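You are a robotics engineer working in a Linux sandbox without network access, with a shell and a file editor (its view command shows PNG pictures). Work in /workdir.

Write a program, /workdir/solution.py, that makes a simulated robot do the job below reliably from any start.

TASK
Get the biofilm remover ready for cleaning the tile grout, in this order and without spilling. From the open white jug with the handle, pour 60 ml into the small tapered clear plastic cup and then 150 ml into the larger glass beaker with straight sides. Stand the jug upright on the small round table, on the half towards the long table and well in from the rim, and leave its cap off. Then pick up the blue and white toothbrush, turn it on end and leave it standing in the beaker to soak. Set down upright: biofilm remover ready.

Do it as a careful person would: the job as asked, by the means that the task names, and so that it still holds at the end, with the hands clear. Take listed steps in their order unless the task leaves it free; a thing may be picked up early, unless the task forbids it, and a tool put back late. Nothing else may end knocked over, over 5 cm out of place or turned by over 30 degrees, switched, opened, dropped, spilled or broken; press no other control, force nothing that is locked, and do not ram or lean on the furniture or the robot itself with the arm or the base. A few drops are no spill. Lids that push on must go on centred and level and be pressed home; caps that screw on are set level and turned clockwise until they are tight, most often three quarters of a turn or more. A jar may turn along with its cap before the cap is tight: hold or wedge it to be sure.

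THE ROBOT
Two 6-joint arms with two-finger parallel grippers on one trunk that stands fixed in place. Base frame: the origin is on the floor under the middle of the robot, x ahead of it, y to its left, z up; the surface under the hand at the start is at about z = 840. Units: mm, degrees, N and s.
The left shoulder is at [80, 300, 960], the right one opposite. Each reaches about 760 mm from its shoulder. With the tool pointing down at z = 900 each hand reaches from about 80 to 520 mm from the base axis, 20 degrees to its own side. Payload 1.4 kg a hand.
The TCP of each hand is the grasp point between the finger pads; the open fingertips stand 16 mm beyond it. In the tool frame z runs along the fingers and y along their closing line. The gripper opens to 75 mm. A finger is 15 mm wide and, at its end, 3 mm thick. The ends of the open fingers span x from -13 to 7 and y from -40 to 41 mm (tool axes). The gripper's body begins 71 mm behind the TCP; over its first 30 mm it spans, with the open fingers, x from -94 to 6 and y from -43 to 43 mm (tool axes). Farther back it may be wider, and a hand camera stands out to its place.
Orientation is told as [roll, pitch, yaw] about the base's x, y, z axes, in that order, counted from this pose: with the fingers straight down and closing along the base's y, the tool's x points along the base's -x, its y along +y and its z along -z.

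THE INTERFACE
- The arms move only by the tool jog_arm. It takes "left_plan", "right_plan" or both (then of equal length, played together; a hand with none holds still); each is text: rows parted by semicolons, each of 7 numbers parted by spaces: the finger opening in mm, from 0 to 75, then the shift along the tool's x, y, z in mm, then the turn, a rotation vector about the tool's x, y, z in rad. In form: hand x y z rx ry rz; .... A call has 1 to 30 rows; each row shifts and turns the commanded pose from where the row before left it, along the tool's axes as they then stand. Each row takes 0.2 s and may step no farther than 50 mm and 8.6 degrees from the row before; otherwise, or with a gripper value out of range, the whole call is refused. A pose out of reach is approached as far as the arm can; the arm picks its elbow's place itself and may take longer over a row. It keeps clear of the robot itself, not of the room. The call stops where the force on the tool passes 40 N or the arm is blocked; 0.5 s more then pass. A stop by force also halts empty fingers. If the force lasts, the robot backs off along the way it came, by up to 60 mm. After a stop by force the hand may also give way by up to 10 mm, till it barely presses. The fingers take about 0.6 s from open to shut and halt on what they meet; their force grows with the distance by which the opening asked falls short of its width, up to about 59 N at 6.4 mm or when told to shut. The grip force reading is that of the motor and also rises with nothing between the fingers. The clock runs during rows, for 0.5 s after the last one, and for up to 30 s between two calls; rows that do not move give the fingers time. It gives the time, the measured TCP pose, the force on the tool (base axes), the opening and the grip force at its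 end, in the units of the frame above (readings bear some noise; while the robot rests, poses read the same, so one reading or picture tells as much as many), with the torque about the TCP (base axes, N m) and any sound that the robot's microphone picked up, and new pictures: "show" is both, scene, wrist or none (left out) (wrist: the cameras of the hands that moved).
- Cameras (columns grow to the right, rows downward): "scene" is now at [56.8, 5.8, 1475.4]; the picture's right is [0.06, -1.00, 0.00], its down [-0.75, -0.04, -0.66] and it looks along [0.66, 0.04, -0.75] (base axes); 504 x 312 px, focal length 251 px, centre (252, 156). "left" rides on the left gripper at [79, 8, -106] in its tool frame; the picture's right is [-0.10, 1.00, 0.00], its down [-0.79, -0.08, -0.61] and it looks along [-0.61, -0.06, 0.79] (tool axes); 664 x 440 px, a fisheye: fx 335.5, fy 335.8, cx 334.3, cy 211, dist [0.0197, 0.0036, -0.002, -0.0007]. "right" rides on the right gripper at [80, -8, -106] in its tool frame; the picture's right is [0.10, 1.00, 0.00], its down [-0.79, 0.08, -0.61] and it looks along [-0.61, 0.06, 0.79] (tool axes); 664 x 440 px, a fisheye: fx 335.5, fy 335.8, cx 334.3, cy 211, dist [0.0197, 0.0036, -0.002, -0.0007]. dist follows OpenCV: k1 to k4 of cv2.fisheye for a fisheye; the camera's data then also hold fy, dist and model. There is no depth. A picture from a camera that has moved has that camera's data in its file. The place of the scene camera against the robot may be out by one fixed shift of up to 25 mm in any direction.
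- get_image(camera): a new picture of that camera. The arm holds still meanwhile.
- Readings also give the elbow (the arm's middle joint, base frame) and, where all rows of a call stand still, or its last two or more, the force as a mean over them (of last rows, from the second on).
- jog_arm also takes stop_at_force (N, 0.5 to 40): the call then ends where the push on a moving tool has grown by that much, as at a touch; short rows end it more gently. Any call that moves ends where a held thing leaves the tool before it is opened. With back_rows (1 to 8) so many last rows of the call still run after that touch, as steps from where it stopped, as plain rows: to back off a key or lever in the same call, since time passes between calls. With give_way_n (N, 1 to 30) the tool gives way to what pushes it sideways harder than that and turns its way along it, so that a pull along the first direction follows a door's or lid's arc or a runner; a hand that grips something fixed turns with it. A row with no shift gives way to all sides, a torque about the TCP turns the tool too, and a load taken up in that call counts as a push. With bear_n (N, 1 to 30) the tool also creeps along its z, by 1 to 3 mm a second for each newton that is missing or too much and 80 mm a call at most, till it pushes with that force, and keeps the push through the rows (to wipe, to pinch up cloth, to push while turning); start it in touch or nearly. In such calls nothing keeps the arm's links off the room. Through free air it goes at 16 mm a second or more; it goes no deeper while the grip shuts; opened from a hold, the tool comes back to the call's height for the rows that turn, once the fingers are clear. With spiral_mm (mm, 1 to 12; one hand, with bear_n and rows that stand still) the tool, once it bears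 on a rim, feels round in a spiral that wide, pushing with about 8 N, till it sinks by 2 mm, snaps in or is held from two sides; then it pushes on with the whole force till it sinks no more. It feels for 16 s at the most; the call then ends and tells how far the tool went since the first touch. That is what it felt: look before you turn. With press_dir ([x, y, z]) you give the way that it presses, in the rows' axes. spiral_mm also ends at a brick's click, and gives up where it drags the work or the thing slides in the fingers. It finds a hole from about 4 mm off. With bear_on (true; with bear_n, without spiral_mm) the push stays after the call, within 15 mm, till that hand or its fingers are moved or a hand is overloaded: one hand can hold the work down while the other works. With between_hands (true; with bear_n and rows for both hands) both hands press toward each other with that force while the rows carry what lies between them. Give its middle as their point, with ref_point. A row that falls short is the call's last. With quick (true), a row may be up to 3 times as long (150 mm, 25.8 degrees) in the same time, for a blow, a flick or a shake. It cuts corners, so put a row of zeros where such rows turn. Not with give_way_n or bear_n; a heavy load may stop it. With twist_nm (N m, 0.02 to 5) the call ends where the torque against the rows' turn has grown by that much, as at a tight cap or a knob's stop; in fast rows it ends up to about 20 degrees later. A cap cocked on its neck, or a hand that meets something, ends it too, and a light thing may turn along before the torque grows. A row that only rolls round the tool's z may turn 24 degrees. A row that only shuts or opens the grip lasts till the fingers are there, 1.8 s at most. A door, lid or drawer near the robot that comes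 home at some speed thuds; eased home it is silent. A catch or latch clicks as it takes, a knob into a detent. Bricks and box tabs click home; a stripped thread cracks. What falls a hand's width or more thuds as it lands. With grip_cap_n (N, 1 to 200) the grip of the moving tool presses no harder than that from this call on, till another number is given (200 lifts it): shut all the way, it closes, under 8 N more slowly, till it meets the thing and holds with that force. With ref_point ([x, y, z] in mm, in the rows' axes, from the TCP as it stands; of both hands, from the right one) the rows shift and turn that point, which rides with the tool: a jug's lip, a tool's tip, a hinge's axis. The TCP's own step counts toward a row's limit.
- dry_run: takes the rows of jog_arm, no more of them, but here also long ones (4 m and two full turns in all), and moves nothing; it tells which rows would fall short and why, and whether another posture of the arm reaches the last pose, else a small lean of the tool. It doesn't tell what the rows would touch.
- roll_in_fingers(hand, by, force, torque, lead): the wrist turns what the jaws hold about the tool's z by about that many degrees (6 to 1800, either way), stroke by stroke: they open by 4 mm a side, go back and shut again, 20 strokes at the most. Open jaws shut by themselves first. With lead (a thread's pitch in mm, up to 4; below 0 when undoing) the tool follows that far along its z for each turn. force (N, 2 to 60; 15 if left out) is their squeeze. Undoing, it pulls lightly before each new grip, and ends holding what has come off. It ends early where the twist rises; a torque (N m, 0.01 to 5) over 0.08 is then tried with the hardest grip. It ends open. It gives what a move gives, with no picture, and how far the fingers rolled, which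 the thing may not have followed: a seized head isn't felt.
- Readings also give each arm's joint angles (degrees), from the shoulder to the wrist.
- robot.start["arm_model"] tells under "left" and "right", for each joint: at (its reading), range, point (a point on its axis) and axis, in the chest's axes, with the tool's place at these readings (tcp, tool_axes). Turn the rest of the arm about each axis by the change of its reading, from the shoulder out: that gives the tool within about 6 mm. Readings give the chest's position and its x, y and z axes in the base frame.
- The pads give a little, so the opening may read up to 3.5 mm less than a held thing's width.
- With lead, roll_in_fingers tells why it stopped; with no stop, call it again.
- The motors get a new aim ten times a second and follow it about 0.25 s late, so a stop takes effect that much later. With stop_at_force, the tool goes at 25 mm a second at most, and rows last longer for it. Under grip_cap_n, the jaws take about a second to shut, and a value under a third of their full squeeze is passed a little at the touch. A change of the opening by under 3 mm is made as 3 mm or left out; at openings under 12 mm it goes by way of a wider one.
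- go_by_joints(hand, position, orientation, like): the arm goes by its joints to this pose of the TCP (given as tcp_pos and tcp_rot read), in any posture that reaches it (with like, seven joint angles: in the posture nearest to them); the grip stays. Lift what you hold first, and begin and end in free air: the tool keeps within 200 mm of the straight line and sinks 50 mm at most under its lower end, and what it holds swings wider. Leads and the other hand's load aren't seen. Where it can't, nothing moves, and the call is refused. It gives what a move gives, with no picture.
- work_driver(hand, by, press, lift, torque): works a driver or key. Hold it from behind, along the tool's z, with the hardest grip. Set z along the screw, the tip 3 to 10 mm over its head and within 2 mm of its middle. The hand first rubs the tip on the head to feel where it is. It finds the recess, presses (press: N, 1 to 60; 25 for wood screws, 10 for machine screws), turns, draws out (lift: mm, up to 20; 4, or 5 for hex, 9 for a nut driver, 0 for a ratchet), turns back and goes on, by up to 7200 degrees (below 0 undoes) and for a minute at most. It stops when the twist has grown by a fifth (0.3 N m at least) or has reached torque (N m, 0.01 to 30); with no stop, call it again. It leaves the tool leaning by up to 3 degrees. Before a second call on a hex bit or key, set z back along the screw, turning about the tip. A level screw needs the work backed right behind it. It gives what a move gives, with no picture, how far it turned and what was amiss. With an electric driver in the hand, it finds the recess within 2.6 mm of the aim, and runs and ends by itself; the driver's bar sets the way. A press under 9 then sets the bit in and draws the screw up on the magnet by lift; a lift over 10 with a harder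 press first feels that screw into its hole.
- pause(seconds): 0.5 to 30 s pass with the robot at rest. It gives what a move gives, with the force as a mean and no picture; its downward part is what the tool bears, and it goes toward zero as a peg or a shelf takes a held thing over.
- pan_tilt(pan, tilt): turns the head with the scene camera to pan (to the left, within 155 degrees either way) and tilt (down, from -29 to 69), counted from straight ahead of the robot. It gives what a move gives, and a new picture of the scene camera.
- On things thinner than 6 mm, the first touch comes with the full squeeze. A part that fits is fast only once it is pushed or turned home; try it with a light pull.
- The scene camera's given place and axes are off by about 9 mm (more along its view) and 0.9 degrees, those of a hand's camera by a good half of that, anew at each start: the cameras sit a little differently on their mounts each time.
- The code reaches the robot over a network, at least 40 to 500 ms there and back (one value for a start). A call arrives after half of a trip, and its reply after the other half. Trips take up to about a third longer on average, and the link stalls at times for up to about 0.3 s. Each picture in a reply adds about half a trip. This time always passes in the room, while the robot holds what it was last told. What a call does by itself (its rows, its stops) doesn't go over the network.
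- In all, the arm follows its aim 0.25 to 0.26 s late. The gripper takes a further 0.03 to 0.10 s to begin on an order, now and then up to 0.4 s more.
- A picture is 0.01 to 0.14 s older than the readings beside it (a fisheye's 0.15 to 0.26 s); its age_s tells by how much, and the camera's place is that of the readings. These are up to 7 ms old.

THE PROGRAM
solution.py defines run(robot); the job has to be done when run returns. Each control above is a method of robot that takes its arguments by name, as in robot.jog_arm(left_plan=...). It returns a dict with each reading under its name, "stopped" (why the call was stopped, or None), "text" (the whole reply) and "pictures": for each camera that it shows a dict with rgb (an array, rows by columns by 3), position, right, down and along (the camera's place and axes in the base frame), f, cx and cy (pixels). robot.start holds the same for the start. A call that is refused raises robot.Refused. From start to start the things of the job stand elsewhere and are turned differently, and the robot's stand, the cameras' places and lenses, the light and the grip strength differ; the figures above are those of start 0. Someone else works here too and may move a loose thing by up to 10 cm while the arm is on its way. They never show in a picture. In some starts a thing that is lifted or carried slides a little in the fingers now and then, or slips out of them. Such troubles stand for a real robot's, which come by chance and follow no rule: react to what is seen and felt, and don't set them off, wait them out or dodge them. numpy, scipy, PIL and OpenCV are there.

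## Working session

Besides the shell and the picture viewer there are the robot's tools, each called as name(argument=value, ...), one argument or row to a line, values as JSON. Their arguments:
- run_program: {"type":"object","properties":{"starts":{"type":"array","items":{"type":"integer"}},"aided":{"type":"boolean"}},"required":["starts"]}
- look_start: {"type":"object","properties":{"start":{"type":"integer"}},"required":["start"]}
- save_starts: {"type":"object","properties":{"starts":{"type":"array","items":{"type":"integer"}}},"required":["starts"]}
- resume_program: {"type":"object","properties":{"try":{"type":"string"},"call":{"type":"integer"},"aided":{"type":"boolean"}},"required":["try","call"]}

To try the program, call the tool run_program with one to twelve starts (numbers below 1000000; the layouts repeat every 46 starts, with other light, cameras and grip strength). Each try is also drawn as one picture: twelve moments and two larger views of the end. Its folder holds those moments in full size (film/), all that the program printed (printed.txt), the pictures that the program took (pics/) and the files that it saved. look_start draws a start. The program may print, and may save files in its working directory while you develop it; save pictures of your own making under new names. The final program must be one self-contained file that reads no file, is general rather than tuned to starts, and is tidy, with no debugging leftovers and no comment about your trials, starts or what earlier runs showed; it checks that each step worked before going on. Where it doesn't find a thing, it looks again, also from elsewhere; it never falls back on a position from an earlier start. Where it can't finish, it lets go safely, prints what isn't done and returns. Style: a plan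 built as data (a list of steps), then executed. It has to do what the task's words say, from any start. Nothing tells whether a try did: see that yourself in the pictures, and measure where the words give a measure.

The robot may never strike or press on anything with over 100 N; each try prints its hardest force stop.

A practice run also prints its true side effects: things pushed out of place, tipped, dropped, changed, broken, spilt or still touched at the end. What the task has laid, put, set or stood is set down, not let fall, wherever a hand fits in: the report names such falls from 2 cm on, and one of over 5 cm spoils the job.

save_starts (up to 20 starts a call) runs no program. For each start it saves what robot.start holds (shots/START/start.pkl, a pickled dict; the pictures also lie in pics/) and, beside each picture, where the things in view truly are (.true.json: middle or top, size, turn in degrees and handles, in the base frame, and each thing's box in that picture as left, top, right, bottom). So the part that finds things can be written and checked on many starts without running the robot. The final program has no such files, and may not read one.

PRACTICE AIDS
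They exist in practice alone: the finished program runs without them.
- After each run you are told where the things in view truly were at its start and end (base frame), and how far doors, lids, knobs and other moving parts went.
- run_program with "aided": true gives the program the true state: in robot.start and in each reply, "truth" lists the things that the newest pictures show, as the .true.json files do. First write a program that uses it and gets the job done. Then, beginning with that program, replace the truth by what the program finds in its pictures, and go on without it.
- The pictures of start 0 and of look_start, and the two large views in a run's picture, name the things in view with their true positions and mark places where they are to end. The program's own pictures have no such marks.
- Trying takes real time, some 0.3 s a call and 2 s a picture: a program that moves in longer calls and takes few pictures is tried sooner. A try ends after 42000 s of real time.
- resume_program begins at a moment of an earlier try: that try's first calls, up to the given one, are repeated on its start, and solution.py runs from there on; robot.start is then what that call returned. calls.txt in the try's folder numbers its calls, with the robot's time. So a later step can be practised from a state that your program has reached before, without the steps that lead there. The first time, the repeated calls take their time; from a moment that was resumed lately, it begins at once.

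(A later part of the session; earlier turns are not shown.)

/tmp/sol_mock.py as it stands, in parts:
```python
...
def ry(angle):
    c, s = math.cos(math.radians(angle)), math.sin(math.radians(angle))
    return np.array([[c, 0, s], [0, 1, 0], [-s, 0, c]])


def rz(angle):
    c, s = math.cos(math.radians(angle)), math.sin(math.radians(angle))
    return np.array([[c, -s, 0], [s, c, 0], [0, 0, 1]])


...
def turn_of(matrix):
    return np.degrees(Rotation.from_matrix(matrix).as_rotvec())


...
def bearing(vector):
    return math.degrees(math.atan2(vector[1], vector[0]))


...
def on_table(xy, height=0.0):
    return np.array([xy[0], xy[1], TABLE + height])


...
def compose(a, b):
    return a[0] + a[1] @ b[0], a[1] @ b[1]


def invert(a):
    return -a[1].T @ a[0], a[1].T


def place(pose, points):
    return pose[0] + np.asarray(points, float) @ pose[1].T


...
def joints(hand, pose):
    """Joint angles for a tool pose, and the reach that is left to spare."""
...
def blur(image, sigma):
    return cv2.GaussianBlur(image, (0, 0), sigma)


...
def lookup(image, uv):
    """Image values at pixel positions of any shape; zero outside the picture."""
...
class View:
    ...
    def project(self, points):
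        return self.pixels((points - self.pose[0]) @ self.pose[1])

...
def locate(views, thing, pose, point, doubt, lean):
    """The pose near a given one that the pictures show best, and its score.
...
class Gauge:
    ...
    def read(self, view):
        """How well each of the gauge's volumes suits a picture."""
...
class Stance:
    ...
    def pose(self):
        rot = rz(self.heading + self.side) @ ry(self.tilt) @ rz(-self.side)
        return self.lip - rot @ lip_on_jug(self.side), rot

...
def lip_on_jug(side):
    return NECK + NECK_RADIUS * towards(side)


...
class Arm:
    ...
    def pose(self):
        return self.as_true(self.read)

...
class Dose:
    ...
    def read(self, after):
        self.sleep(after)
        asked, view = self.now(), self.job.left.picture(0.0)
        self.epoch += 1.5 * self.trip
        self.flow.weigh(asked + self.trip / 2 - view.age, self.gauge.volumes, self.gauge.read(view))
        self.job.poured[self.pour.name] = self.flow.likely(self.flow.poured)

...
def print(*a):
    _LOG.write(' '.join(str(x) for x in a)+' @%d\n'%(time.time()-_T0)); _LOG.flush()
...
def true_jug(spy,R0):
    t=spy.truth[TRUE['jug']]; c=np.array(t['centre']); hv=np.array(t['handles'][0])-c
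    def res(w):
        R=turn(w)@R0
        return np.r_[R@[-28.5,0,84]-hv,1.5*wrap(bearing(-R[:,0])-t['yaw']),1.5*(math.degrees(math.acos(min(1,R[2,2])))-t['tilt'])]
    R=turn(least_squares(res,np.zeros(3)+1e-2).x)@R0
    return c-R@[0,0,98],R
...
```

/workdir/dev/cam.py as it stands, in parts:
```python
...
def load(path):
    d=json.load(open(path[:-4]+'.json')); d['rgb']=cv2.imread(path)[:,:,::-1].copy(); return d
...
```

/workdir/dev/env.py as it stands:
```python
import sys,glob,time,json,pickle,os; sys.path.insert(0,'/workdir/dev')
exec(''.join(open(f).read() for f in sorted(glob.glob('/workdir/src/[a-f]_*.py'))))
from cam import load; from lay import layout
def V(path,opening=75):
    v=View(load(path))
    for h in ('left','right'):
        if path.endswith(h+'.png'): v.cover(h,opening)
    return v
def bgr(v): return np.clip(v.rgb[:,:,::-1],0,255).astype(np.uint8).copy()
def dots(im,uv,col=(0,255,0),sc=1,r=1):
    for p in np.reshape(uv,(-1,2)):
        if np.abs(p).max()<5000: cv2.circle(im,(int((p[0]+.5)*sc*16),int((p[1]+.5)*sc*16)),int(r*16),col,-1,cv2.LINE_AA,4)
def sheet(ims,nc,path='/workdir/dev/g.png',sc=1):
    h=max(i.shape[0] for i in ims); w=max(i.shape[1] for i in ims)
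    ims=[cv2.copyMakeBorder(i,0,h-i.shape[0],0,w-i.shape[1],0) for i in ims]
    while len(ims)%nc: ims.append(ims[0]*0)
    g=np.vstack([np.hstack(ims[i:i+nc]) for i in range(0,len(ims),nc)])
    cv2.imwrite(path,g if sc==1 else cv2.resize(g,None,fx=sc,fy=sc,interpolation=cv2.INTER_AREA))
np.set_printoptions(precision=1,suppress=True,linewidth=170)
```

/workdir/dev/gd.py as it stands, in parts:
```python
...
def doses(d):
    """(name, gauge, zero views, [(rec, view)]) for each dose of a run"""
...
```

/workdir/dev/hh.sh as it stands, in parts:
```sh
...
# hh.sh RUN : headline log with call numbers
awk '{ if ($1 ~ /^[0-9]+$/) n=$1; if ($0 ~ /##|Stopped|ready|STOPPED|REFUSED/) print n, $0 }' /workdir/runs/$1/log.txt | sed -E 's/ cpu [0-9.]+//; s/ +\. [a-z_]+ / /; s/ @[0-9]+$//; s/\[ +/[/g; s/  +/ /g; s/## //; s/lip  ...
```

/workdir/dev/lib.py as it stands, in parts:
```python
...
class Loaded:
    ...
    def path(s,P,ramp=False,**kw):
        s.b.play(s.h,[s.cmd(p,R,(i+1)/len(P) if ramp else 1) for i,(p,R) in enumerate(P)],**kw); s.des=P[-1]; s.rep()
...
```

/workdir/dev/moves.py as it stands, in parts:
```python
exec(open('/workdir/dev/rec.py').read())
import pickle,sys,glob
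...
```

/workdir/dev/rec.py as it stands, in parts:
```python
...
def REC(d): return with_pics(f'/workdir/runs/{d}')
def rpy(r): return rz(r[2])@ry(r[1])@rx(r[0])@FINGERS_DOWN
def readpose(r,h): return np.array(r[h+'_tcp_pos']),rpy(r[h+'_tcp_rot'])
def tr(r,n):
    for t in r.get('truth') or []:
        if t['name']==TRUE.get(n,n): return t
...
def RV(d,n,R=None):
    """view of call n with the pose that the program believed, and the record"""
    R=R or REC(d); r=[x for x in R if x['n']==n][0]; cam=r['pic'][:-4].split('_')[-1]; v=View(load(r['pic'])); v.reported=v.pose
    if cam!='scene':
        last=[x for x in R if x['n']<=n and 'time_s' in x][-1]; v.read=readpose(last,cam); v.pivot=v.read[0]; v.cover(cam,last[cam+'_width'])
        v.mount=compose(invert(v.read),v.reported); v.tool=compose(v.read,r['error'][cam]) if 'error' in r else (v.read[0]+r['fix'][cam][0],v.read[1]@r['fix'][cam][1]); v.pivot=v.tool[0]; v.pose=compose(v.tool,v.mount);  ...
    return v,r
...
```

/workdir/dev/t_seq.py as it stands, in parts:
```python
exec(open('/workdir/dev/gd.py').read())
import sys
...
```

View /workdir/dev/g.png

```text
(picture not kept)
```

```bash
cd /workdir; cat > dev/t_wet.py <<'E'
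exec(open('/workdir/dev/gd.py').read())
import sys,re
name=sys.argv[1]; L=[]
for d in sorted(sum((glob.glob(f'/workdir/runs/{p}_start*') for p in sys.argv[2:]),[])):
    d=os.path.basename(d)
    for o in doses(d):
        if o['name']!=name: continue
        r,v=o['reads'][-1]; ves=o['vessel']; pose,sc=locate([o['zero'][0]],ves,o['pose'],np.array([0,0,40.]),5,1.0)
        tips=[x for x in REC(d) if o['reads'][0][0]['n']<=x['n']<=r['n'] and x.get('dose') and 3<x['dose']['poured']<(55 if name=='cup' else 140) and tr(x,'jug')]
        side=r['dose']['side']; E=[]
        for x in tips:
            t=tr(x,'jug'); R0=rz(t['yaw']+180+side)@ry(t['tilt'])@rz(-side)
            last=[y for y in REC(d) if y['n']<=x['n'] and 'time_s' in y][-1] if not E else last
            rd=readpose(last,'right'); R0=compose((rd[0],rd[1]@x['fix']['right'][1]),invert(x['grip']))[1]
            tj=true_jug(t,R0); az=bearing(tj[1][:,2]); E.append((place(tj,lip_on_jug(side))-on_table(tr(x,name)['centre']))@rz(az))
        e=np.mean(E,0) if E else np.zeros(3); 
        g=np.arange(-90,90,.6); X,Y=np.meshgrid(g,g); P=np.stack([-Y,-X,0*X],-1)@rz(az).T
        uv=v.project(pose[0]+P); a=lookup(blur(v.rgb,.5),uv); b=np.mean([lookup(blur(z.rgb,.5),uv) for z in o['zero']],0)
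        red=lambda im:np.log(im[...,0]+4)-np.log(im[...,1:].mean(-1)+4)
        im=np.clip((red(b)-red(a))*900,0,255).astype(np.uint8); im=cv2.cvtColor(im,cv2.COLOR_GRAY2BGR)
        cv2.circle(im,(150,150),int(ves.radius/.6),(0,255,255),1); cv2.circle(im,(int(150-e[1]/.6),int(150-e[0]/.6)),4,(0,0,255),-1)
        cv2.putText(im,'%s s%d z%.0f %.0f,%.0f'%(d.replace('_start','/'),side,e[2],e[0],e[1]),(3,16),0,.55,(0,255,0),2); L.append(im)
while len(L)%6: L.append(L[0]*0)
cv2.imwrite('/workdir/dev/g.png',np.vstack([np.hstack(L[k:k+6]) for k in range(0,len(L),6)]))
E
timeout 500 python3 dev/t_wet.py cup 027 032
```

```text
(no output)
```

View /workdir/dev/g.png

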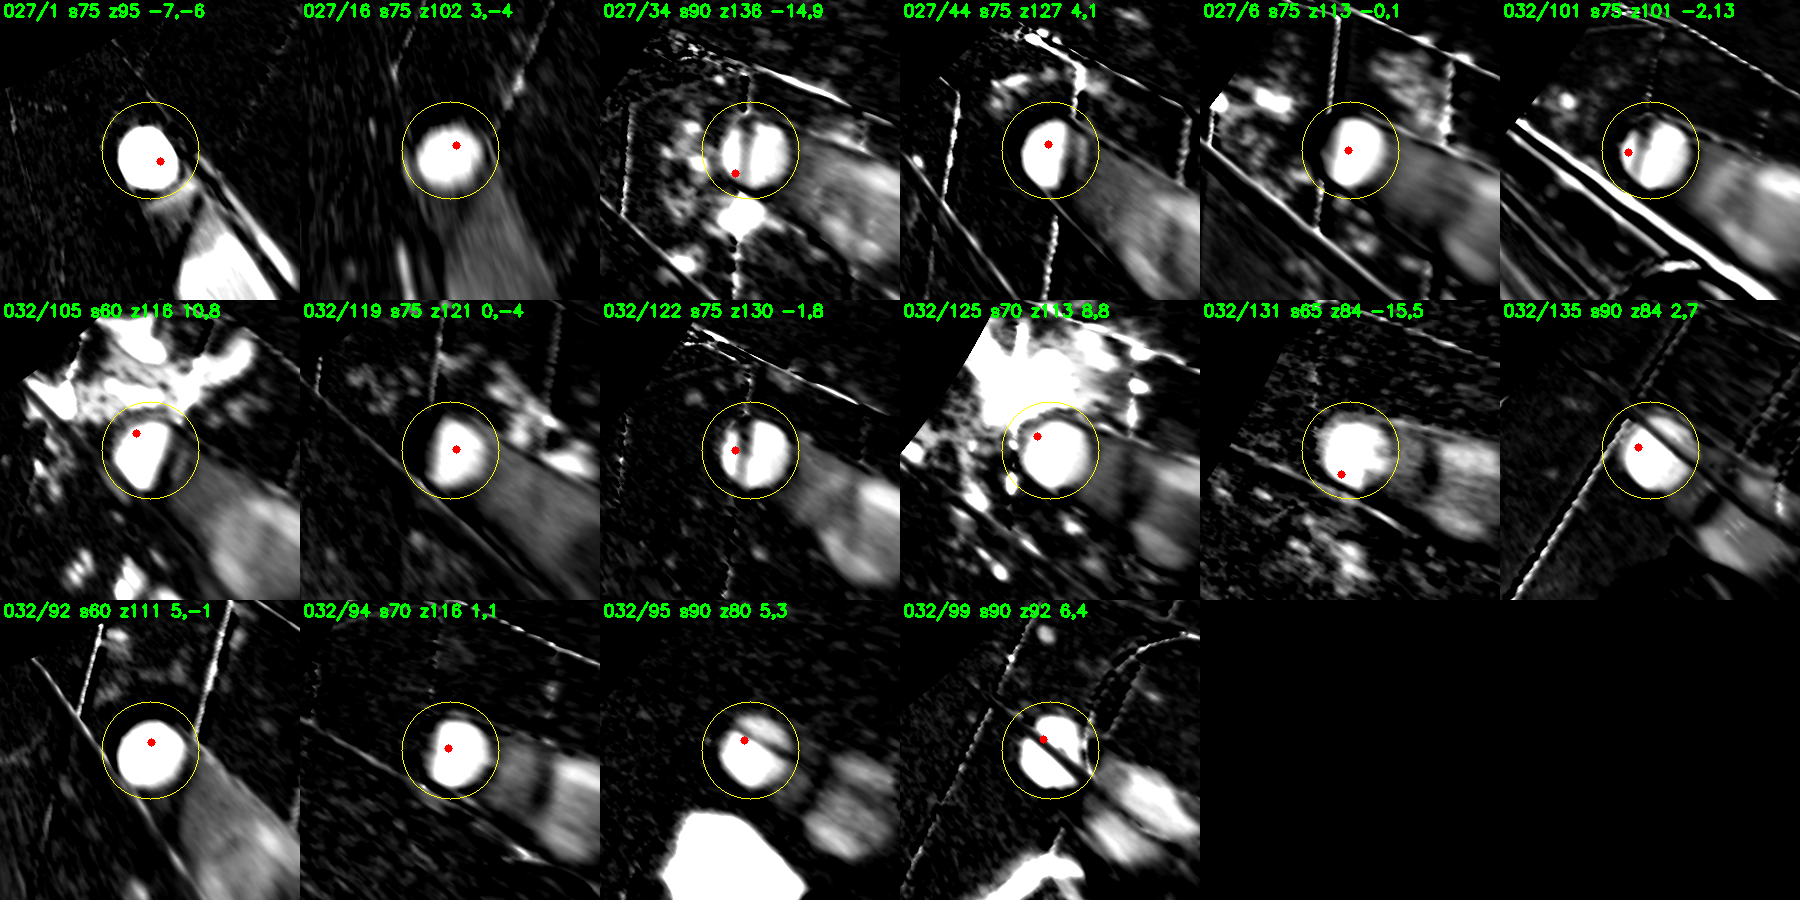

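```bash
cd /workdir; cat > dev/t_lip.py <<'E'
exec(open('/workdir/dev/rec.py').read())
import pickle,sys,glob
for name in ('cup','beaker'):
  A=[]
  for f in sum((sorted(glob.glob(f'/workdir/runs/{p}_start*/rec.pkl')) for p in sys.argv[1:]),[]):
    R=pickle.load(open(f,'rb')); E=[]; last=None
    for x in R:
        if 'time_s' in x: last=x
        if x.get('dose') and x['dose']['name']==name and 3<x['dose']['poured']<(55 if name=='cup' else 140) and tr(x,'jug') and x['grip'] is not None and tr(x,name):
            side=x['dose']['side']; rd=readpose(last,'right'); fx=x['fix']['right']; b=compose((rd[0]+fx[0],rd[1]@fx[1]),invert(x['grip']))
            t=true_jug(tr(x,'jug'),b[1]); az=bearing(t[1][:,2]); l=lip_on_jug(side)
            tt=(place(t,l)-on_table(tr(x,name)['centre'])); bb=place(b,l)-x['places'][name][0]
            cam=bearing(readpose(last,'left')[0]-x['places'][name][0])
            E.append(np.r_[tt@rz(az),bb@rz(az),(tt-bb)@rz(az),(tt-bb)[:2]@rz(cam)[:2,:2],az,cam%360])
    if E:
        e=np.mean(E,0); A.append(e); print(name,f.split('/')[-2].replace('_start','/'),'true',e[:3].round(),'believed',e[3:6].round(),'t-b',e[6:9].round(),'t-b cam',e[9:11].round(),'az',e[11:].round())
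  A=np.array(A); print('mean',A.mean(0).round(1),'\nsd',A.std(0).round(1))
E
python3 dev/t_lip.py 027 032
```

```text
cup 027/1 true [-7. -6. 95.] believed [ 1.  0. 91.] t-b [-8. -6.  3.] t-b cam [-10.  -1.] az [ 88. 123.]
cup 027/16 true [  3.  -4. 102.] believed [  1.  -1. 102.] t-b [ 2. -3.  0.] t-b cam [ 1. -3.] az [ 88. 103.]
cup 027/34 true [-14.   9. 136.] believed [ -7.  16. 140.] t-b [-7. -7. -5.] t-b cam [-10.   3.] az [ 69. 133.]
cup 027/44 true [  4.   1. 127.] believed [  2.   0. 131.] t-b [ 1.  1. -4.] t-b cam [ 1. -1.] az [ 72. 119.]
cup 027/6 true [ -0.   1. 113.] believed [  2.   0. 117.] t-b [-2.  1. -4.] t-b cam [-0.  2.] az [ 69. 131.]
cup 032/101 true [ -2.  13. 101.] believed [-3. 14. 98.] t-b [ 1. -1.  3.] t-b cam [ 0. -2.] az [ 75. 136.]
cup 032/105 true [ 10.   8. 116.] believed [  2.  -0. 112.] t-b [8. 8. 4.] t-b cam [11. -2.] az [ 79. 138.]
cup 032/119 true [  0.  -4. 121.] believed [  3.  -1. 116.] t-b [-2. -3.  5.] t-b cam [-4. -0.] az [ 72. 124.]
cup 032/122 true [ -1.   8. 130.] believed [ -0.   8. 131.] t-b [-0.  0. -1.] t-b cam [0. 0.] az [ 70. 123.]
cup 032/125 true [  8.   8. 113.] believed [  3.   1. 112.] t-b [5. 7. 1.] t-b cam [ 8. -2.] az [ 66. 133.]
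cup 032/131 true [-15.   5.  84.] believed [-15.  12. 103.] t-b [  0.  -6. -19.] t-b cam [-6. -2.] az [ 66. 136.]
cup 032/135 true [ 2.  7. 84.] believed [ 1.  1. 87.] t-b [ 1.  6. -4.] t-b cam [6. 3.] az [ 96. 152.]
cup 032/92 true [  5.  -1. 111.] believed [  2.   0. 111.] t-b [ 3. -1. -0.] t-b cam [ 2. -2.] az [ 80. 120.]
cup 032/94 true [  1.   1. 116.] believed [  2.   0. 118.] t-b [-1.  1. -2.] t-b cam [0. 1.] az [ 70. 131.]
cup 032/95 true [ 5.  3. 80.] believed [ 1.  0. 82.] t-b [ 4.  3. -2.] t-b cam [ 5. -2.] az [ 93. 155.]
cup 032/99 true [ 6.  4. 92.] believed [ 2. -1. 94.] t-b [ 5.  5. -3.] t-b cam [ 7. -1.] az [ 90. 146.]
mean [  0.3   3.4 107.5  -0.2   3.2 109.2   0.6   0.2  -1.7   0.6  -0.6  77.8 131.5] 
sd [ 6.9  5.2 16.6  4.5  5.5 16.1  4.1  4.6  5.4  5.8  1.9  9.8 12.7]
beaker 027/1 true [  4.   1. 121.] believed [  1.  -0. 121.] t-b [ 3.  1. -1.] t-b cam [3. 0.] az [83. 97.]
beaker 027/16 true [  8.   2. 122.] believed [  2.  -1. 123.] t-b [ 7.  3. -1.] t-b cam [7. 0.] az [ 89. 109.]
beaker 027/34 true [ -3.   1. 122.] believed [  2.  -0. 123.] t-b [-5.  1. -0.] t-b cam [-5.  1.] az [109. 112.]
beaker 027/44 true [ -6.  -0. 121.] believed [  1.  -0. 126.] t-b [-8.  0. -5.] t-b cam [-8.  0.] az [109. 109.]
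beaker 027/6 true [  1.  -0. 121.] believed [  2.   0. 125.] t-b [-1. -1. -3.] t-b cam [-1. -0.] az [113. 119.]
beaker 032/101 true [ -0.   1. 119.] believed [  2.  -0. 121.] t-b [-3.  2. -1.] t-b cam [-2.  2.] az [110. 122.]
beaker 032/105 true [  4.   1. 122.] believed [  2.   0. 124.] t-b [ 2.  1. -1.] t-b cam [2. 1.] az [111. 131.]
beaker 032/119 true [ -4.   1. 125.] believed [  2.  -0. 125.] t-b [-6.  1.  0.] t-b cam [-6.  2.] az [111. 114.]
beaker 032/122 true [ -2.  -0. 123.] believed [  2.  -1. 122.] t-b [-5.  0.  0.] t-b cam [-5.  0.] az [112. 112.]
beaker 032/125 true [  7.   2. 118.] believed [  1.  -0. 123.] t-b [ 6.  2. -5.] t-b cam [6. 2.] az [113. 114.]
beaker 032/131 true [  9.   0. 115.] believed [  2.   0. 121.] t-b [ 8. -0. -6.] t-b cam [8. 1.] az [117. 111.]
beaker 032/135 true [  4.   2. 121.] believed [  1.  -0. 122.] t-b [ 3.  3. -1.] t-b cam [4. 1.] az [ 73. 104.]
beaker 032/92 true [  6.   2. 126.] believed [  1.  -0. 123.] t-b [4. 2. 3.] t-b cam [5. 1.] az [ 96. 108.]
beaker 032/94 true [ -6.  -0. 119.] believed [  1.   0. 122.] t-b [-7. -1. -3.] t-b cam [-7.  1.] az [109. 122.]
beaker 032/95 true [  4.  -1. 118.] believed [  2.  -1. 122.] t-b [ 2. -0. -3.] t-b cam [ 1. -2.] az [ 72. 115.]
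beaker 032/99 true [  9.   3. 122.] believed [  1.  -0. 122.] t-b [ 8.  3. -0.] t-b cam [8. 1.] az [83. 99.]
mean [  2.2   0.9 121.    1.6  -0.2 122.8   0.6   1.1  -1.7   0.7   0.7 100.6 112.5] 
sd [ 5.1  1.2  2.7  0.5  0.3  1.4  5.2  1.2  2.3  5.3  0.9 15.   8.4]
```

```bash
cd /workdir; grep -n "DROPPED" runs/032_start131/log.txt; awk '{ if ($1 ~ /^[0-9]+$/) n=$1; if (n>=50 && n<=135) print }' runs/032_start131/log.txt | grep -E "^ *[0-9]+ t=|load err|##|see_load|fuse" | sed -E 's/ cpu [0-9.]+//; s/ @[0-9]+$//; s/^ +//; s/jog_arm //; s/go_by_joints right <genexpr>.turn_joints.jump/J/; s/ F \[[^]]*\]//; s/\[ +/[/g; s/  +/ /g' | cut -c1-170
```

```text
134:## DROPPED @338
50 get_image {'camera': 'right'} carry/g/see_load/picture
. see_load True grip [-15.3 -0.6 129.3] pivot [-0.4 2.7 0.6]
## pour ('cup', 60.0)
51 t=120.3 left travel/steer/play [617.1, 119.6, 1026.3] w 74.9 
52 t=121.7 pause right g/watch/wait [632.4, -176.8, 979.4] w 60.3 
. watch ## WATCH cup az 130 dist 338 high 187
. prepare ## PLAN cup side 70 heading -3 lip z 112 onset 69.1 grip [-15.3 -0.6 129.3]
54 t=125.3 J [632.6, -177.5, 992.2] w 60.3 
load err [-1.2 -0.1 -0.4] [0. 0.3 0.2] dq [-0.1 -0.1 -0. 0.4 -0.3 0. ] borne 1.0
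55 get_image {'camera': 'right'} carry/g/see_load/picture
. see_load True grip [-15.4 -0.4 130.2] pivot [-0.5 2.6 1. ]
56 t=127.4 J [632.2, -138.5, 1008.7] w 60.3 
load err [-1.1 -1. 5.8] [-0.7 -0.2 0.3] dq [0.2 -0.7 -0.1 0.6 0.1 -0.7] borne 1.0
57 get_image {'camera': 'right'} carry/g/see_load/picture
. see_load True grip [-15.4 -0.3 129.8] pivot [-0.5 2.3 1.2]
58 t=130.3 J [676.3, -111.3, 1074.0] w 0.0 STOPPED stopped (right hand): the held thing left the tool; the commanded pose is now the measured one
## DROPPED
load err [26.4 -7.4 60.1] [17.1 -15.2 8.5] dq [-6. -31.1 49.7 -38.1 -16.1 3.9] borne 1.0
59 t=132.2 pause right attempt/let_go/wait [676.3, -111.5, 1074.0] w 0.0 
60 t=134.0 right let_go/grip/play [676.1, -111.8, 1074.0] w 74.9 
61 t=136.1 right follow/steer/play [579.3, -116.3, 1087.3] w 74.9 
62 t=139.6 left travel/steer/play [299.4, 368.9, 1037.8] w 74.9 
63 t=144.3 right travel/steer/play [263.4, -509.7, 1012.5] w 74.9 
64 t=145.7 pan_tilt right _att2/attempt/survey [263.8, -510.1, 1012.6] w 74.9 
65 t=154.2 left travel/steer/play [521.8, 69.1, 1019.0] w 74.9 
67 t=158.3 left travel/steer/play [467.7, -17.3, 1010.1] w 74.9 
69 t=164.2 left travel/steer/play [294.9, 367.9, 1036.9] w 74.9 
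70 t=171.1 right travel/steer/play [506.0, -145.8, 1009.4] w 74.9 
72 t=185.2 right travel/steer/play [502.5, -161.7, 990.7] w 74.9 
73 t=186.3 right follow/steer/play [501.6, -161.6, 989.4] w 74.9 
75 t=189.3 right follow/steer/play [544.2, -151.4, 943.2] w 74.9 
76 t=190.3 right settle/steer/play [549.5, -153.5, 947.8] w 74.9 
78 t=192.5 right settle/steer/play [551.7, -154.5, 949.2] w 74.9 
79 t=193.6 right settle/steer/play [550.8, -156.3, 956.3] w 74.9 
80 t=195.5 right follow/steer/play [626.0, -154.8, 962.6] w 74.9 
81 t=197.1 right grasp_jug/grip/play [626.7, -154.6, 962.8] w 60.1 
82 get_image {'camera': 'right'} grasp_jug/g/see_load/picture
. see_load True grip [-9. 0.5 125.4] pivot [-1.2 0.7 0. ]
83 t=199.2 J [633.5, -154.0, 983.0] w 60.1 
load err [-4.3 -1.8 -10.9] [-0.5 1.1 -0.2] dq [0.1 0.6 0.6 -0.1 0.3 -0. ] borne 1.0
84 get_image {'camera': 'right'} carry/g/see_load/picture
. see_load True grip [-5.7 -0.8 122. ] pivot [-0.3 3.1 -0.2]
85 t=204.9 left travel/steer/play [601.0, 107.9, 1050.7] w 74.9 
86 t=206.4 pause right g/watch/wait [633.8, -153.4, 986.0] w 60.1 
. watch ## WATCH cup az 135 dist 342 high 214
. prepare ## PLAN cup side 65 heading 3 lip z 105 onset 67.2 grip [-5.7 -0.8 122. ]
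88 t=209.9 J [630.9, -154.1, 992.4] w 60.1 
load err [-0.2 -0. 0.3] [-0. -0.1 -0.1] dq [0.1 -0.1 0.1 -0.1 0.2 -0. ] borne 1.0
89 get_image {'camera': 'right'} carry/g/see_load/picture
. see_load True grip [-5.8 -0.8 122. ] pivot [-0.3 3. 0. ]
90 t=212.0 J [651.9, -138.9, 1006.2] w 60.1 
91 t=213.2 J [662.3, -122.7, 997.1] w 60.1 
load err [-4.7 0.1 -3.9] [-0.5 1.1 0.1] dq [0.2 0.1 -0. 1.1 0.2 -0. ] borne 1.0
92 get_image {'camera': 'right'} carry/g/see_load/picture
. see_load True grip [-5.7 -0.7 122.8] pivot [-0.3 3.1 0.1]
93 t=215.3 J [680.0, -104.7, 995.8] w 60.1 
94 t=216.6 J [694.2, -95.5, 994.0] w 60.1 
95 t=217.8 J [696.2, -90.2, 973.9] w 60.1 
96 t=219.0 J [696.9, -87.7, 993.5] w 60.1 
load err [-5.8 -2.3 -0.5] [0.1 0.1 0.2] dq [0. -2.6 4.9 -2.2 -0.2 0.1] borne 1.0
. see_load True grip [-5.5 -0.6 126.1] pivot [-0.3 3.2 0.2]
. fuse [8.1 -1.8 -19. ] from [array([13.7, -13.5, -30.3]), array([18.4, 5.9, 10.7])]
. sight_lip ## LIP cup true lip-vessel [8.9 -14.7 151.1] believed-true [-4.9 9.1 13.9] tilt 46.0 true 47.3 turn err [-0.1 -3.1 1.9]
99 t=222.1 J [703.3, -86.7, 1006.3] w 60.1 
load err [8.3 -4.7 6.7] [0.5 -2.2 -0.7] dq [-0.6 -1. 1.8 -3.3 0.3 -0.6] borne 1.0
. see_load True grip [-5.7 -0.7 124.5] pivot [-0.3 3. 0.1]
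. fuse [-6.8 -6.5 -7.3] from [array([-2.4, -13.3, -9.5]), array([-0.9, -1.8, -7.2])]
. sight_lip ## LIP cup true lip-vessel [2. -15.2 194.4] believed-true [-4.5 3.1 -8.5] tilt 43.2 true 42.2 turn err [-1.5 -1. 1.4]
102 t=225.4 J [682.1, -96.2, 939.4] w 60.1 
load err [-27.9 -21.7 -35.4] [-4.1 5.6 -0.6] dq [-0.3 0.2 6.1 0.2 0.7 -0.7] borne 1.0
. see_load True grip [-5.6 -0.6 128.2] pivot [-0.3 3. 0.4]
. fuse [4.5 -1.8 5.9] from [array([10.8, -8.3, 4.1])]
. sight_lip ## LIP cup true lip-vessel [-6.5 -21.6 105. ] believed-true [-4. 3.2 0.5] tilt 61.2 true 61.3 turn err [-0.6 -1.7 1.6]
105 t=228.5 pause right dose/__init__/wait [687.3, -93.1, 953.9] w 60.1 
109 t=231.5 pause right dose/__init__/wait [687.3, -93.0, 953.8] w 60.1 
110 t=232.6 J [683.4, -86.7, 958.0] w 60.1 
load err [-15.7 -13.5 -6.9] [-1.7 0. 0.7] dq [0. -2. 5.7 -4.2 0.3 -2.1] borne 1.0
. tip ## TIP 65.2 got 66.8 trip 0.43 true 69.0 lip ahead/aside/z [-18.6 8.5 82. ]
. read ## READ t 232.84 tilt 66.8 best 17 (1.06) poured 10.7 [1 19] stream 31.0 onset 61.7 k 1.33
. read ## READ t 233.56 tilt 66.8 best 21 (0.97) poured 21.2 [15 30] stream 18.0 onset 62.2 k 1.34
. read ## READ t 234.33 tilt 66.8 best 31 (0.81) poured 31.1 [28 35] stream 13.4 onset 62.5 k 1.35
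. read ## READ t 235.08 tilt 66.8 best 33 (0.87) poured 37.4 [33 41] stream 10.2 onset 62.8 k 1.43
. read ## READ t 235.83 tilt 66.8 best 33 (0.90) poured 40.5 [34 46] stream 7.9 onset 63.0 k 1.46
. read ## READ t 236.60 tilt 66.8 best 37 (0.85) poured 39.7 [36 47] stream 6.2 onset 63.2 k 1.45
. read ## READ t 237.36 tilt 66.8 best 42 (0.92) poured 42.6 [40 47] stream 5.2 onset 63.3 k 1.43
. read ## READ t 238.10 tilt 66.8 best 44 (0.99) poured 45.6 [43 48] stream 4.5 onset 63.4 k 1.43
. read ## READ t 238.85 tilt 66.8 best 41 (0.83) poured 46.9 [44 50] stream 3.9 onset 63.5 k 1.48
. read ## READ t 239.59 tilt 66.8 best 45 (0.88) poured 47.8 [45 51] stream 3.4 onset 63.6 k 1.55
. read ## READ t 240.33 tilt 66.8 best 42 (0.78) poured 49.1 [46 53] stream 3.0 onset 63.7 k 1.59
. read ## READ t 241.07 tilt 66.8 best 49 (1.02) poured 50.8 [48 54] stream 2.7 onset 63.7 k 1.58
. read ## READ t 241.79 tilt 66.8 best 48 (0.80) poured 50.7 [48 53] stream 2.4 onset 63.7 k 1.62
. read ## READ t 242.55 tilt 66.8 best 46 (0.98) poured 51.8 [49 55] stream 2.2 onset 63.7 k 1.56
125 t=241.6 J [673.9, -91.2, 926.3] w 60.1 
load err [-29.7 -18.7 -28.4] [-3. 4. 0.1] dq [0. 0.8 3.5 0.2 0.3 -0.6] borne 1.0
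. tip ## TIP 67.8 got 72.0 trip 0.43 true 70.3 lip ahead/aside/z [-19. 7.1 79.3]
126 t=242.8 J [679.6, -93.9, 939.7] w 60.1 
load err [-26.1 -21.5 -25.2] [-3.6 3.7 -0.9] dq [-0.3 0.3 4.4 -0.2 1.3 -0.8] borne 1.0
. tip ## TIP 62.0 got 66.7 trip 0.43 true 66.2 lip ahead/aside/z [-24.6 7. 90.6]
. read ## READ t 243.81 tilt 66.7 best 61 (0.78) poured 60.1 [57 63] stream 1.2 onset 63.7 k 1.55
. read ## READ t 244.89 tilt 66.7 best 62 (0.81) poured 61.4 [59 64] stream 1.1 onset 63.7 k 1.47
. read ## READ t 245.98 tilt 66.7 best 61 (0.78) poured 62.3 [60 64] stream 1.0 onset 63.7 k 1.47
130 t=247.4 J [699.1, -75.2, 980.9] w 60.1 
load err [-5.9 -3.5 -18.4] [-0.3 2.3 0.2] dq [-0.3 -1.4 5.5 -1.6 -0.9 0.6] borne 1.0
131 get_image {'camera': 'right'} carry/g/see_load/picture
. see_load True grip [-5.9 -0.6 128.9] pivot [-0.4 2.9 0.2]
132 t=249.5 J [692.0, -71.2, 977.6] w 60.1 
load err [-15.5 -1.5 -34.1] [-0.9 4.7 1.1] dq [0.1 1.2 2.4 1.4 -1.6 0.9] borne 1.0
133 get_image {'camera': 'right'} carry/g/see_load/picture
. see_load True grip [-5.6 -0.5 133.4] pivot [-0.4 3.1 0.4]
134 t=251.7 J [694.6, -68.6, 986.0] w 60.1 
135 t=252.9 J [687.4, -67.3, 1015.1] w 60.1 
```

```bash
cd /workdir; cat > /tmp/a.py <<'E'
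exec(open('/workdir/dev/rec.py').read())
import pickle,sys
R=pickle.load(open('/workdir/runs/%s/rec.pkl'%sys.argv[1],'rb'))
for r in R:
    if int(sys.argv[2])<=r['n']<=int(sys.argv[3]) and r['call']=='go_by_joints' and 'time_s' in r:
        c=(np.array(r['args']['position']),rpy(r['args']['orientation'])); q,s=joints('right',c); q2,s2=joints('right',readpose(r,'right'))
        print(r['n'],'cmd',q.round(1),'%.0f'%s,'read',np.array(r['right_joint angles']),'%.0f'%s2,'off',r['fix']['right'][0].round(),turn_of(r['fix']['right'][1]).round(1))
E
python3 /tmp/a.py 032_start131 83 135; python3 /tmp/a.py 032_start101 60 100
```

```text
83 cmd [ 19.4  24.5 100.8 -46.1  18.8  -0.3] 142 read [ 19.4  29.5   0.  104.6 -35.1 108.7   0.1] 154 off [-22.  -4.  10.] [-0.5 -6.6  1.1]
88 cmd [ 19.4  23.   99.1 -40.1  18.8   0.4] 137 read [ 19.4  27.7   0.  102.9 -29.6 108.4   0.3] 148 off [-22.  -4.  10.] [-0.5 -6.6  1.1]
90 cmd [ 21.8  30.2  85.5 -26.4  23.4  -8.4] 98 read [ 21.6  32.6   0.   89.1 -17.1 112.4  -7.1] 108 off [-22.  -4.  10.] [-0.5 -6.6  1.1]
91 cmd [ 23.9  36.4  71.9 -12.1  27.7 -16.4] 65 read [ 23.9  39.2   0.   75.5  -3.1 115.8 -14.2] 73 off [-22.  -4.  10.] [-0.5 -6.6  1.1]
93 cmd [ 24.9  44.5  56.5  -1.7  30.3 -20.2] 35 read [ 25.3  47.2   0.   60.1   7.3 117.5 -17. ] 42 off [-22.  -4.  10.] [-0.5 -6.6  1.1]
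94 cmd [ 25.7  52.6  41.1   7.5  33.4 -24.2] 15 read [ 26.1  55.7   0.   44.1  17.  119.6 -20.5] 18 off [-22.  -4.  10.] [-0.5 -6.6  1.1]
95 cmd [ 26.5  60.3  26.1  16.5  36.6 -28.1] 3 read [ 27.1  65.    0.   28.8  27.5 122.3 -23.2] 5 off [-22.  -4.  10.] [-0.5 -6.6  1.1]
96 cmd [ 27.4  67.4  15.   24.9  39.4 -32.2] 0 read [ 28.   68.7   0.   18.9  32.  124.8 -27.2] 0 off [-22.  -4.  10.] [-0.5 -6.6  1.1]
99 cmd [ 27.8  60.8  23.8  17.5  37.5 -31.2] 2 read [ 27.7  64.    0.   28.2  23.  124.3 -27.7] 4 off [-16.  -5.  -6.] [-0.4 -4.5  0.1]
102 cmd [ 29.4  71.2  15.   30.5  44.4 -40.8] 0 read [ 29.2  73.2   0.   19.7  35.9 129.7 -36. ] 1 off [-23. -12. -13.] [-0.4 -4.1 -0.4]
110 cmd [ 30.6  73.   15.   32.4  46.7 -46. ] 0 read [ 30.5  73.1   0.   18.9  33.6 131.8 -42.6] 1 off [-19. -13.  -8.] [ 0.4 -3.7  0.4]
125 cmd [ 30.8  73.8  15.   36.   47.8 -45.7] 0 read [ 30.8  76.2   0.   17.5  37.9 133.  -42.5] 0 off [-19. -13.  -8.] [ 0.4 -3.7  0.4]
126 cmd [ 29.8  71.1  15.   33.7  43.9 -41.7] 0 read [ 30.   74.1   0.   18.9  36.3 131.4 -39.4] 0 off [-19. -13.  -8.] [ 0.4 -3.7  0.4]
130 cmd [ 28.4  67.6  15.   26.5  33.8 -29.1] 0 read [ 28.3  69.4   0.   19.8  30.4 122.1 -27.1] 1 off [-19. -13.  -8.] [ 0.4 -3.7  0.4]
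132 cmd [ 29.   67.5  15.   28.6  34.8 -30.3] 0 read [ 28.8  70.    0.   17.9  34.2 121.6 -26.9] 0 off [-19. -13.  -8.] [ 0.4 -3.7  0.4]
134 cmd [ 28.2  59.3  28.6  18.7  31.1 -26.8] 4 read [ 28.3  62.8   0.   31.5  24.5 119.3 -24.5] 6 off [-19. -13.  -8.] [ 0.4 -3.7  0.4]
135 cmd [ 27.7  49.1  44.7   7.4  28.4 -24. ] 19 read [ 28.   52.6   0.   47.1  13.5 116.5 -21.4] 22 off [-19. -13.  -8.] [ 0.4 -3.7  0.4]
60 cmd [ 25.2  30.6  83.3 -29.9   9.4 -30.3] 92 read [ 25.   33.4   0.   87.  -18.4  98.5 -27.4] 102 off [-3. -4. -3.] [ 2.1 -1.1 -0.4]
62 cmd [ 27.9  39.7  67.1 -20.3  18.7 -33. ] 55 read [ 27.7  42.7   0.   70.7 -10.1 107.2 -29.5] 62 off [-3. -4. -3.] [ 2.1 -1.1 -0.4]
63 cmd [ 30.4  49.3  50.7 -11.   28.  -35.7] 27 read [ 30.2  52.    0.   54.7  -1.9 115.4 -31.8] 32 off [-3. -4. -3.] [ 2.1 -1.1 -0.4]
64 cmd [ 33.   59.1  33.9  -1.4  37.6 -38.4] 8 read [ 32.9  61.4   0.   38.5   6.2 124.6 -34.4] 12 off [-3. -4. -3.] [ 2.1 -1.1 -0.4]
67 cmd [ 33.4  59.5  38.1  -6.7  38.4 -38.6] 12 read [ 33.2  62.2   0.   40.1   2.1 125.8 -34.5] 14 off [-2. -6. -4.] [ 1.3 -0.8 -0.7]
70 cmd [ 34.7  66.5  29.4   1.1  43.9 -53.1] 5 read [ 34.5  70.1   0.   31.9   8.7 130.6 -48.1] 6 off [-1. -9. -4.] [ 0.8 -1.1 -0.5]
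78 cmd [ 35.2  69.2  24.5   3.1  45.  -57.5] 2 read [ 35.1  72.1   0.   27.6   9.4 131.4 -52.2] 4 off [ -2. -11.  -3.] [ 0.7 -0.4 -1.2]
80 cmd [ 35.4  75.7  15.   11.3  46.4 -60.2] 0 read [ 35.3  76.9   0.   20.4  15.2 132.3 -55.1] 1 off [ -2. -11.  -3.] [ 0.7 -0.4 -1.2]
83 cmd [ 35.7  77.   15.   14.3  47.4 -62.6] 0 read [ 35.5  76.7   0.   21.   14.4 133.2 -56.7] 1 off [ -2. -11.  -3.] [ 0.7 -0.4 -1.2]
86 cmd [ 35.8  76.9  15.   16.9  47.9 -63.9] 0 read [ 35.6  77.1   0.   19.5  17.  133.8 -58.2] 0 off [ -2. -11.  -3.] [ 0.7 -0.4 -1.2]
88 cmd [ 34.7  69.3  25.8   4.6  44.1 -56.5] 3 read [ 34.8  72.7   0.   29.5   8.9 131.4 -52. ] 5 off [ -2. -11.  -3.] [ 0.7 -0.4 -1.2]
92 cmd [ 35.6  76.6  15.   15.6  46.4 -61.4] 0 read [ 35.3  76.7   0.   19.9  17.8 132.5 -56.1] 1 off [ -2. -11.  -3.] [ 0.7 -0.4 -1.2]
94 cmd [ 34.7  68.2  28.2   2.2  43.1 -54.7] 4 read [ 34.8  72.3   0.   29.9   8.9 130.6 -50.4] 5 off [ -2. -11.  -3.] [ 0.7 -0.4 -1.2]
98 cmd [ 33.4  57.7  41.   -9.4  36.7 -37.4] 14 read [ 33.4  62.7   0.   43.7  -1.7 124.9 -34. ] 17 off [ -2. -11.  -3.] [ 0.7 -0.4 -1.2]
100 cmd [ 33.4  56.8  37.7  -4.8  37.5 -38.4] 11 read [ 33.4  61.9   0.   41.2   2.2 125.1 -34.7] 14 off [ -2. -11.  -3.] [ 0.7 -0.4 -1.2]
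```

```bash
cd /workdir; wc -l src/*.py; ls runs | tail -15; cat dev/mk.sh; cat dev/lg.sh
```

```text
   163 src/a_kin.py
   108 src/b_geo.py
   222 src/c_vis.py
   410 src/d_things.py
   122 src/d_x_gauge.py
   433 src/e_plan.py
   163 src/f_arm.py
   689 src/g_job.py
  2310 total
031_start85
031_start86
031_start91
032_start101
032_start105
032_start110
032_start119
032_start122
032_start125
032_start131
032_start135
032_start92
032_start94
032_start95
032_start99
#!/bin/bash
# mk.sh WATCHDOG extra.py...   builds solution.py with dev hooks
cd /workdir; W=$1; shift
(cat src/[a-z]_*.py; echo; echo "WATCHDOG=$W"; cat dev/hooks.py; for f in "$@"; do cat dev/$f; done) > solution.py
#!/bin/bash
# lg.sh RUN FROM TO : compact log between call numbers
awk -v a=$2 -v b=$3 '{ if ($1 ~ /^[0-9]+$/) n=$1; if (n>=a && n<=b) print }' /workdir/runs/$1/log.txt | sed -E 's/ cpu [0-9.]+//; s/ @[0-9]+$//; s/^ +//; s/jog_arm //; s/\/follow\/play//; s/\/play//; s/get_image \{.camera.: .([a-z]+).\}/IMG \1/; s/ F \[[^]]*\]//; s/\[ +/[/g; s/  +/ /g; s/level_by_planks/planks/' | grep -v "^load err" | cut -c1-${4:-150}
```

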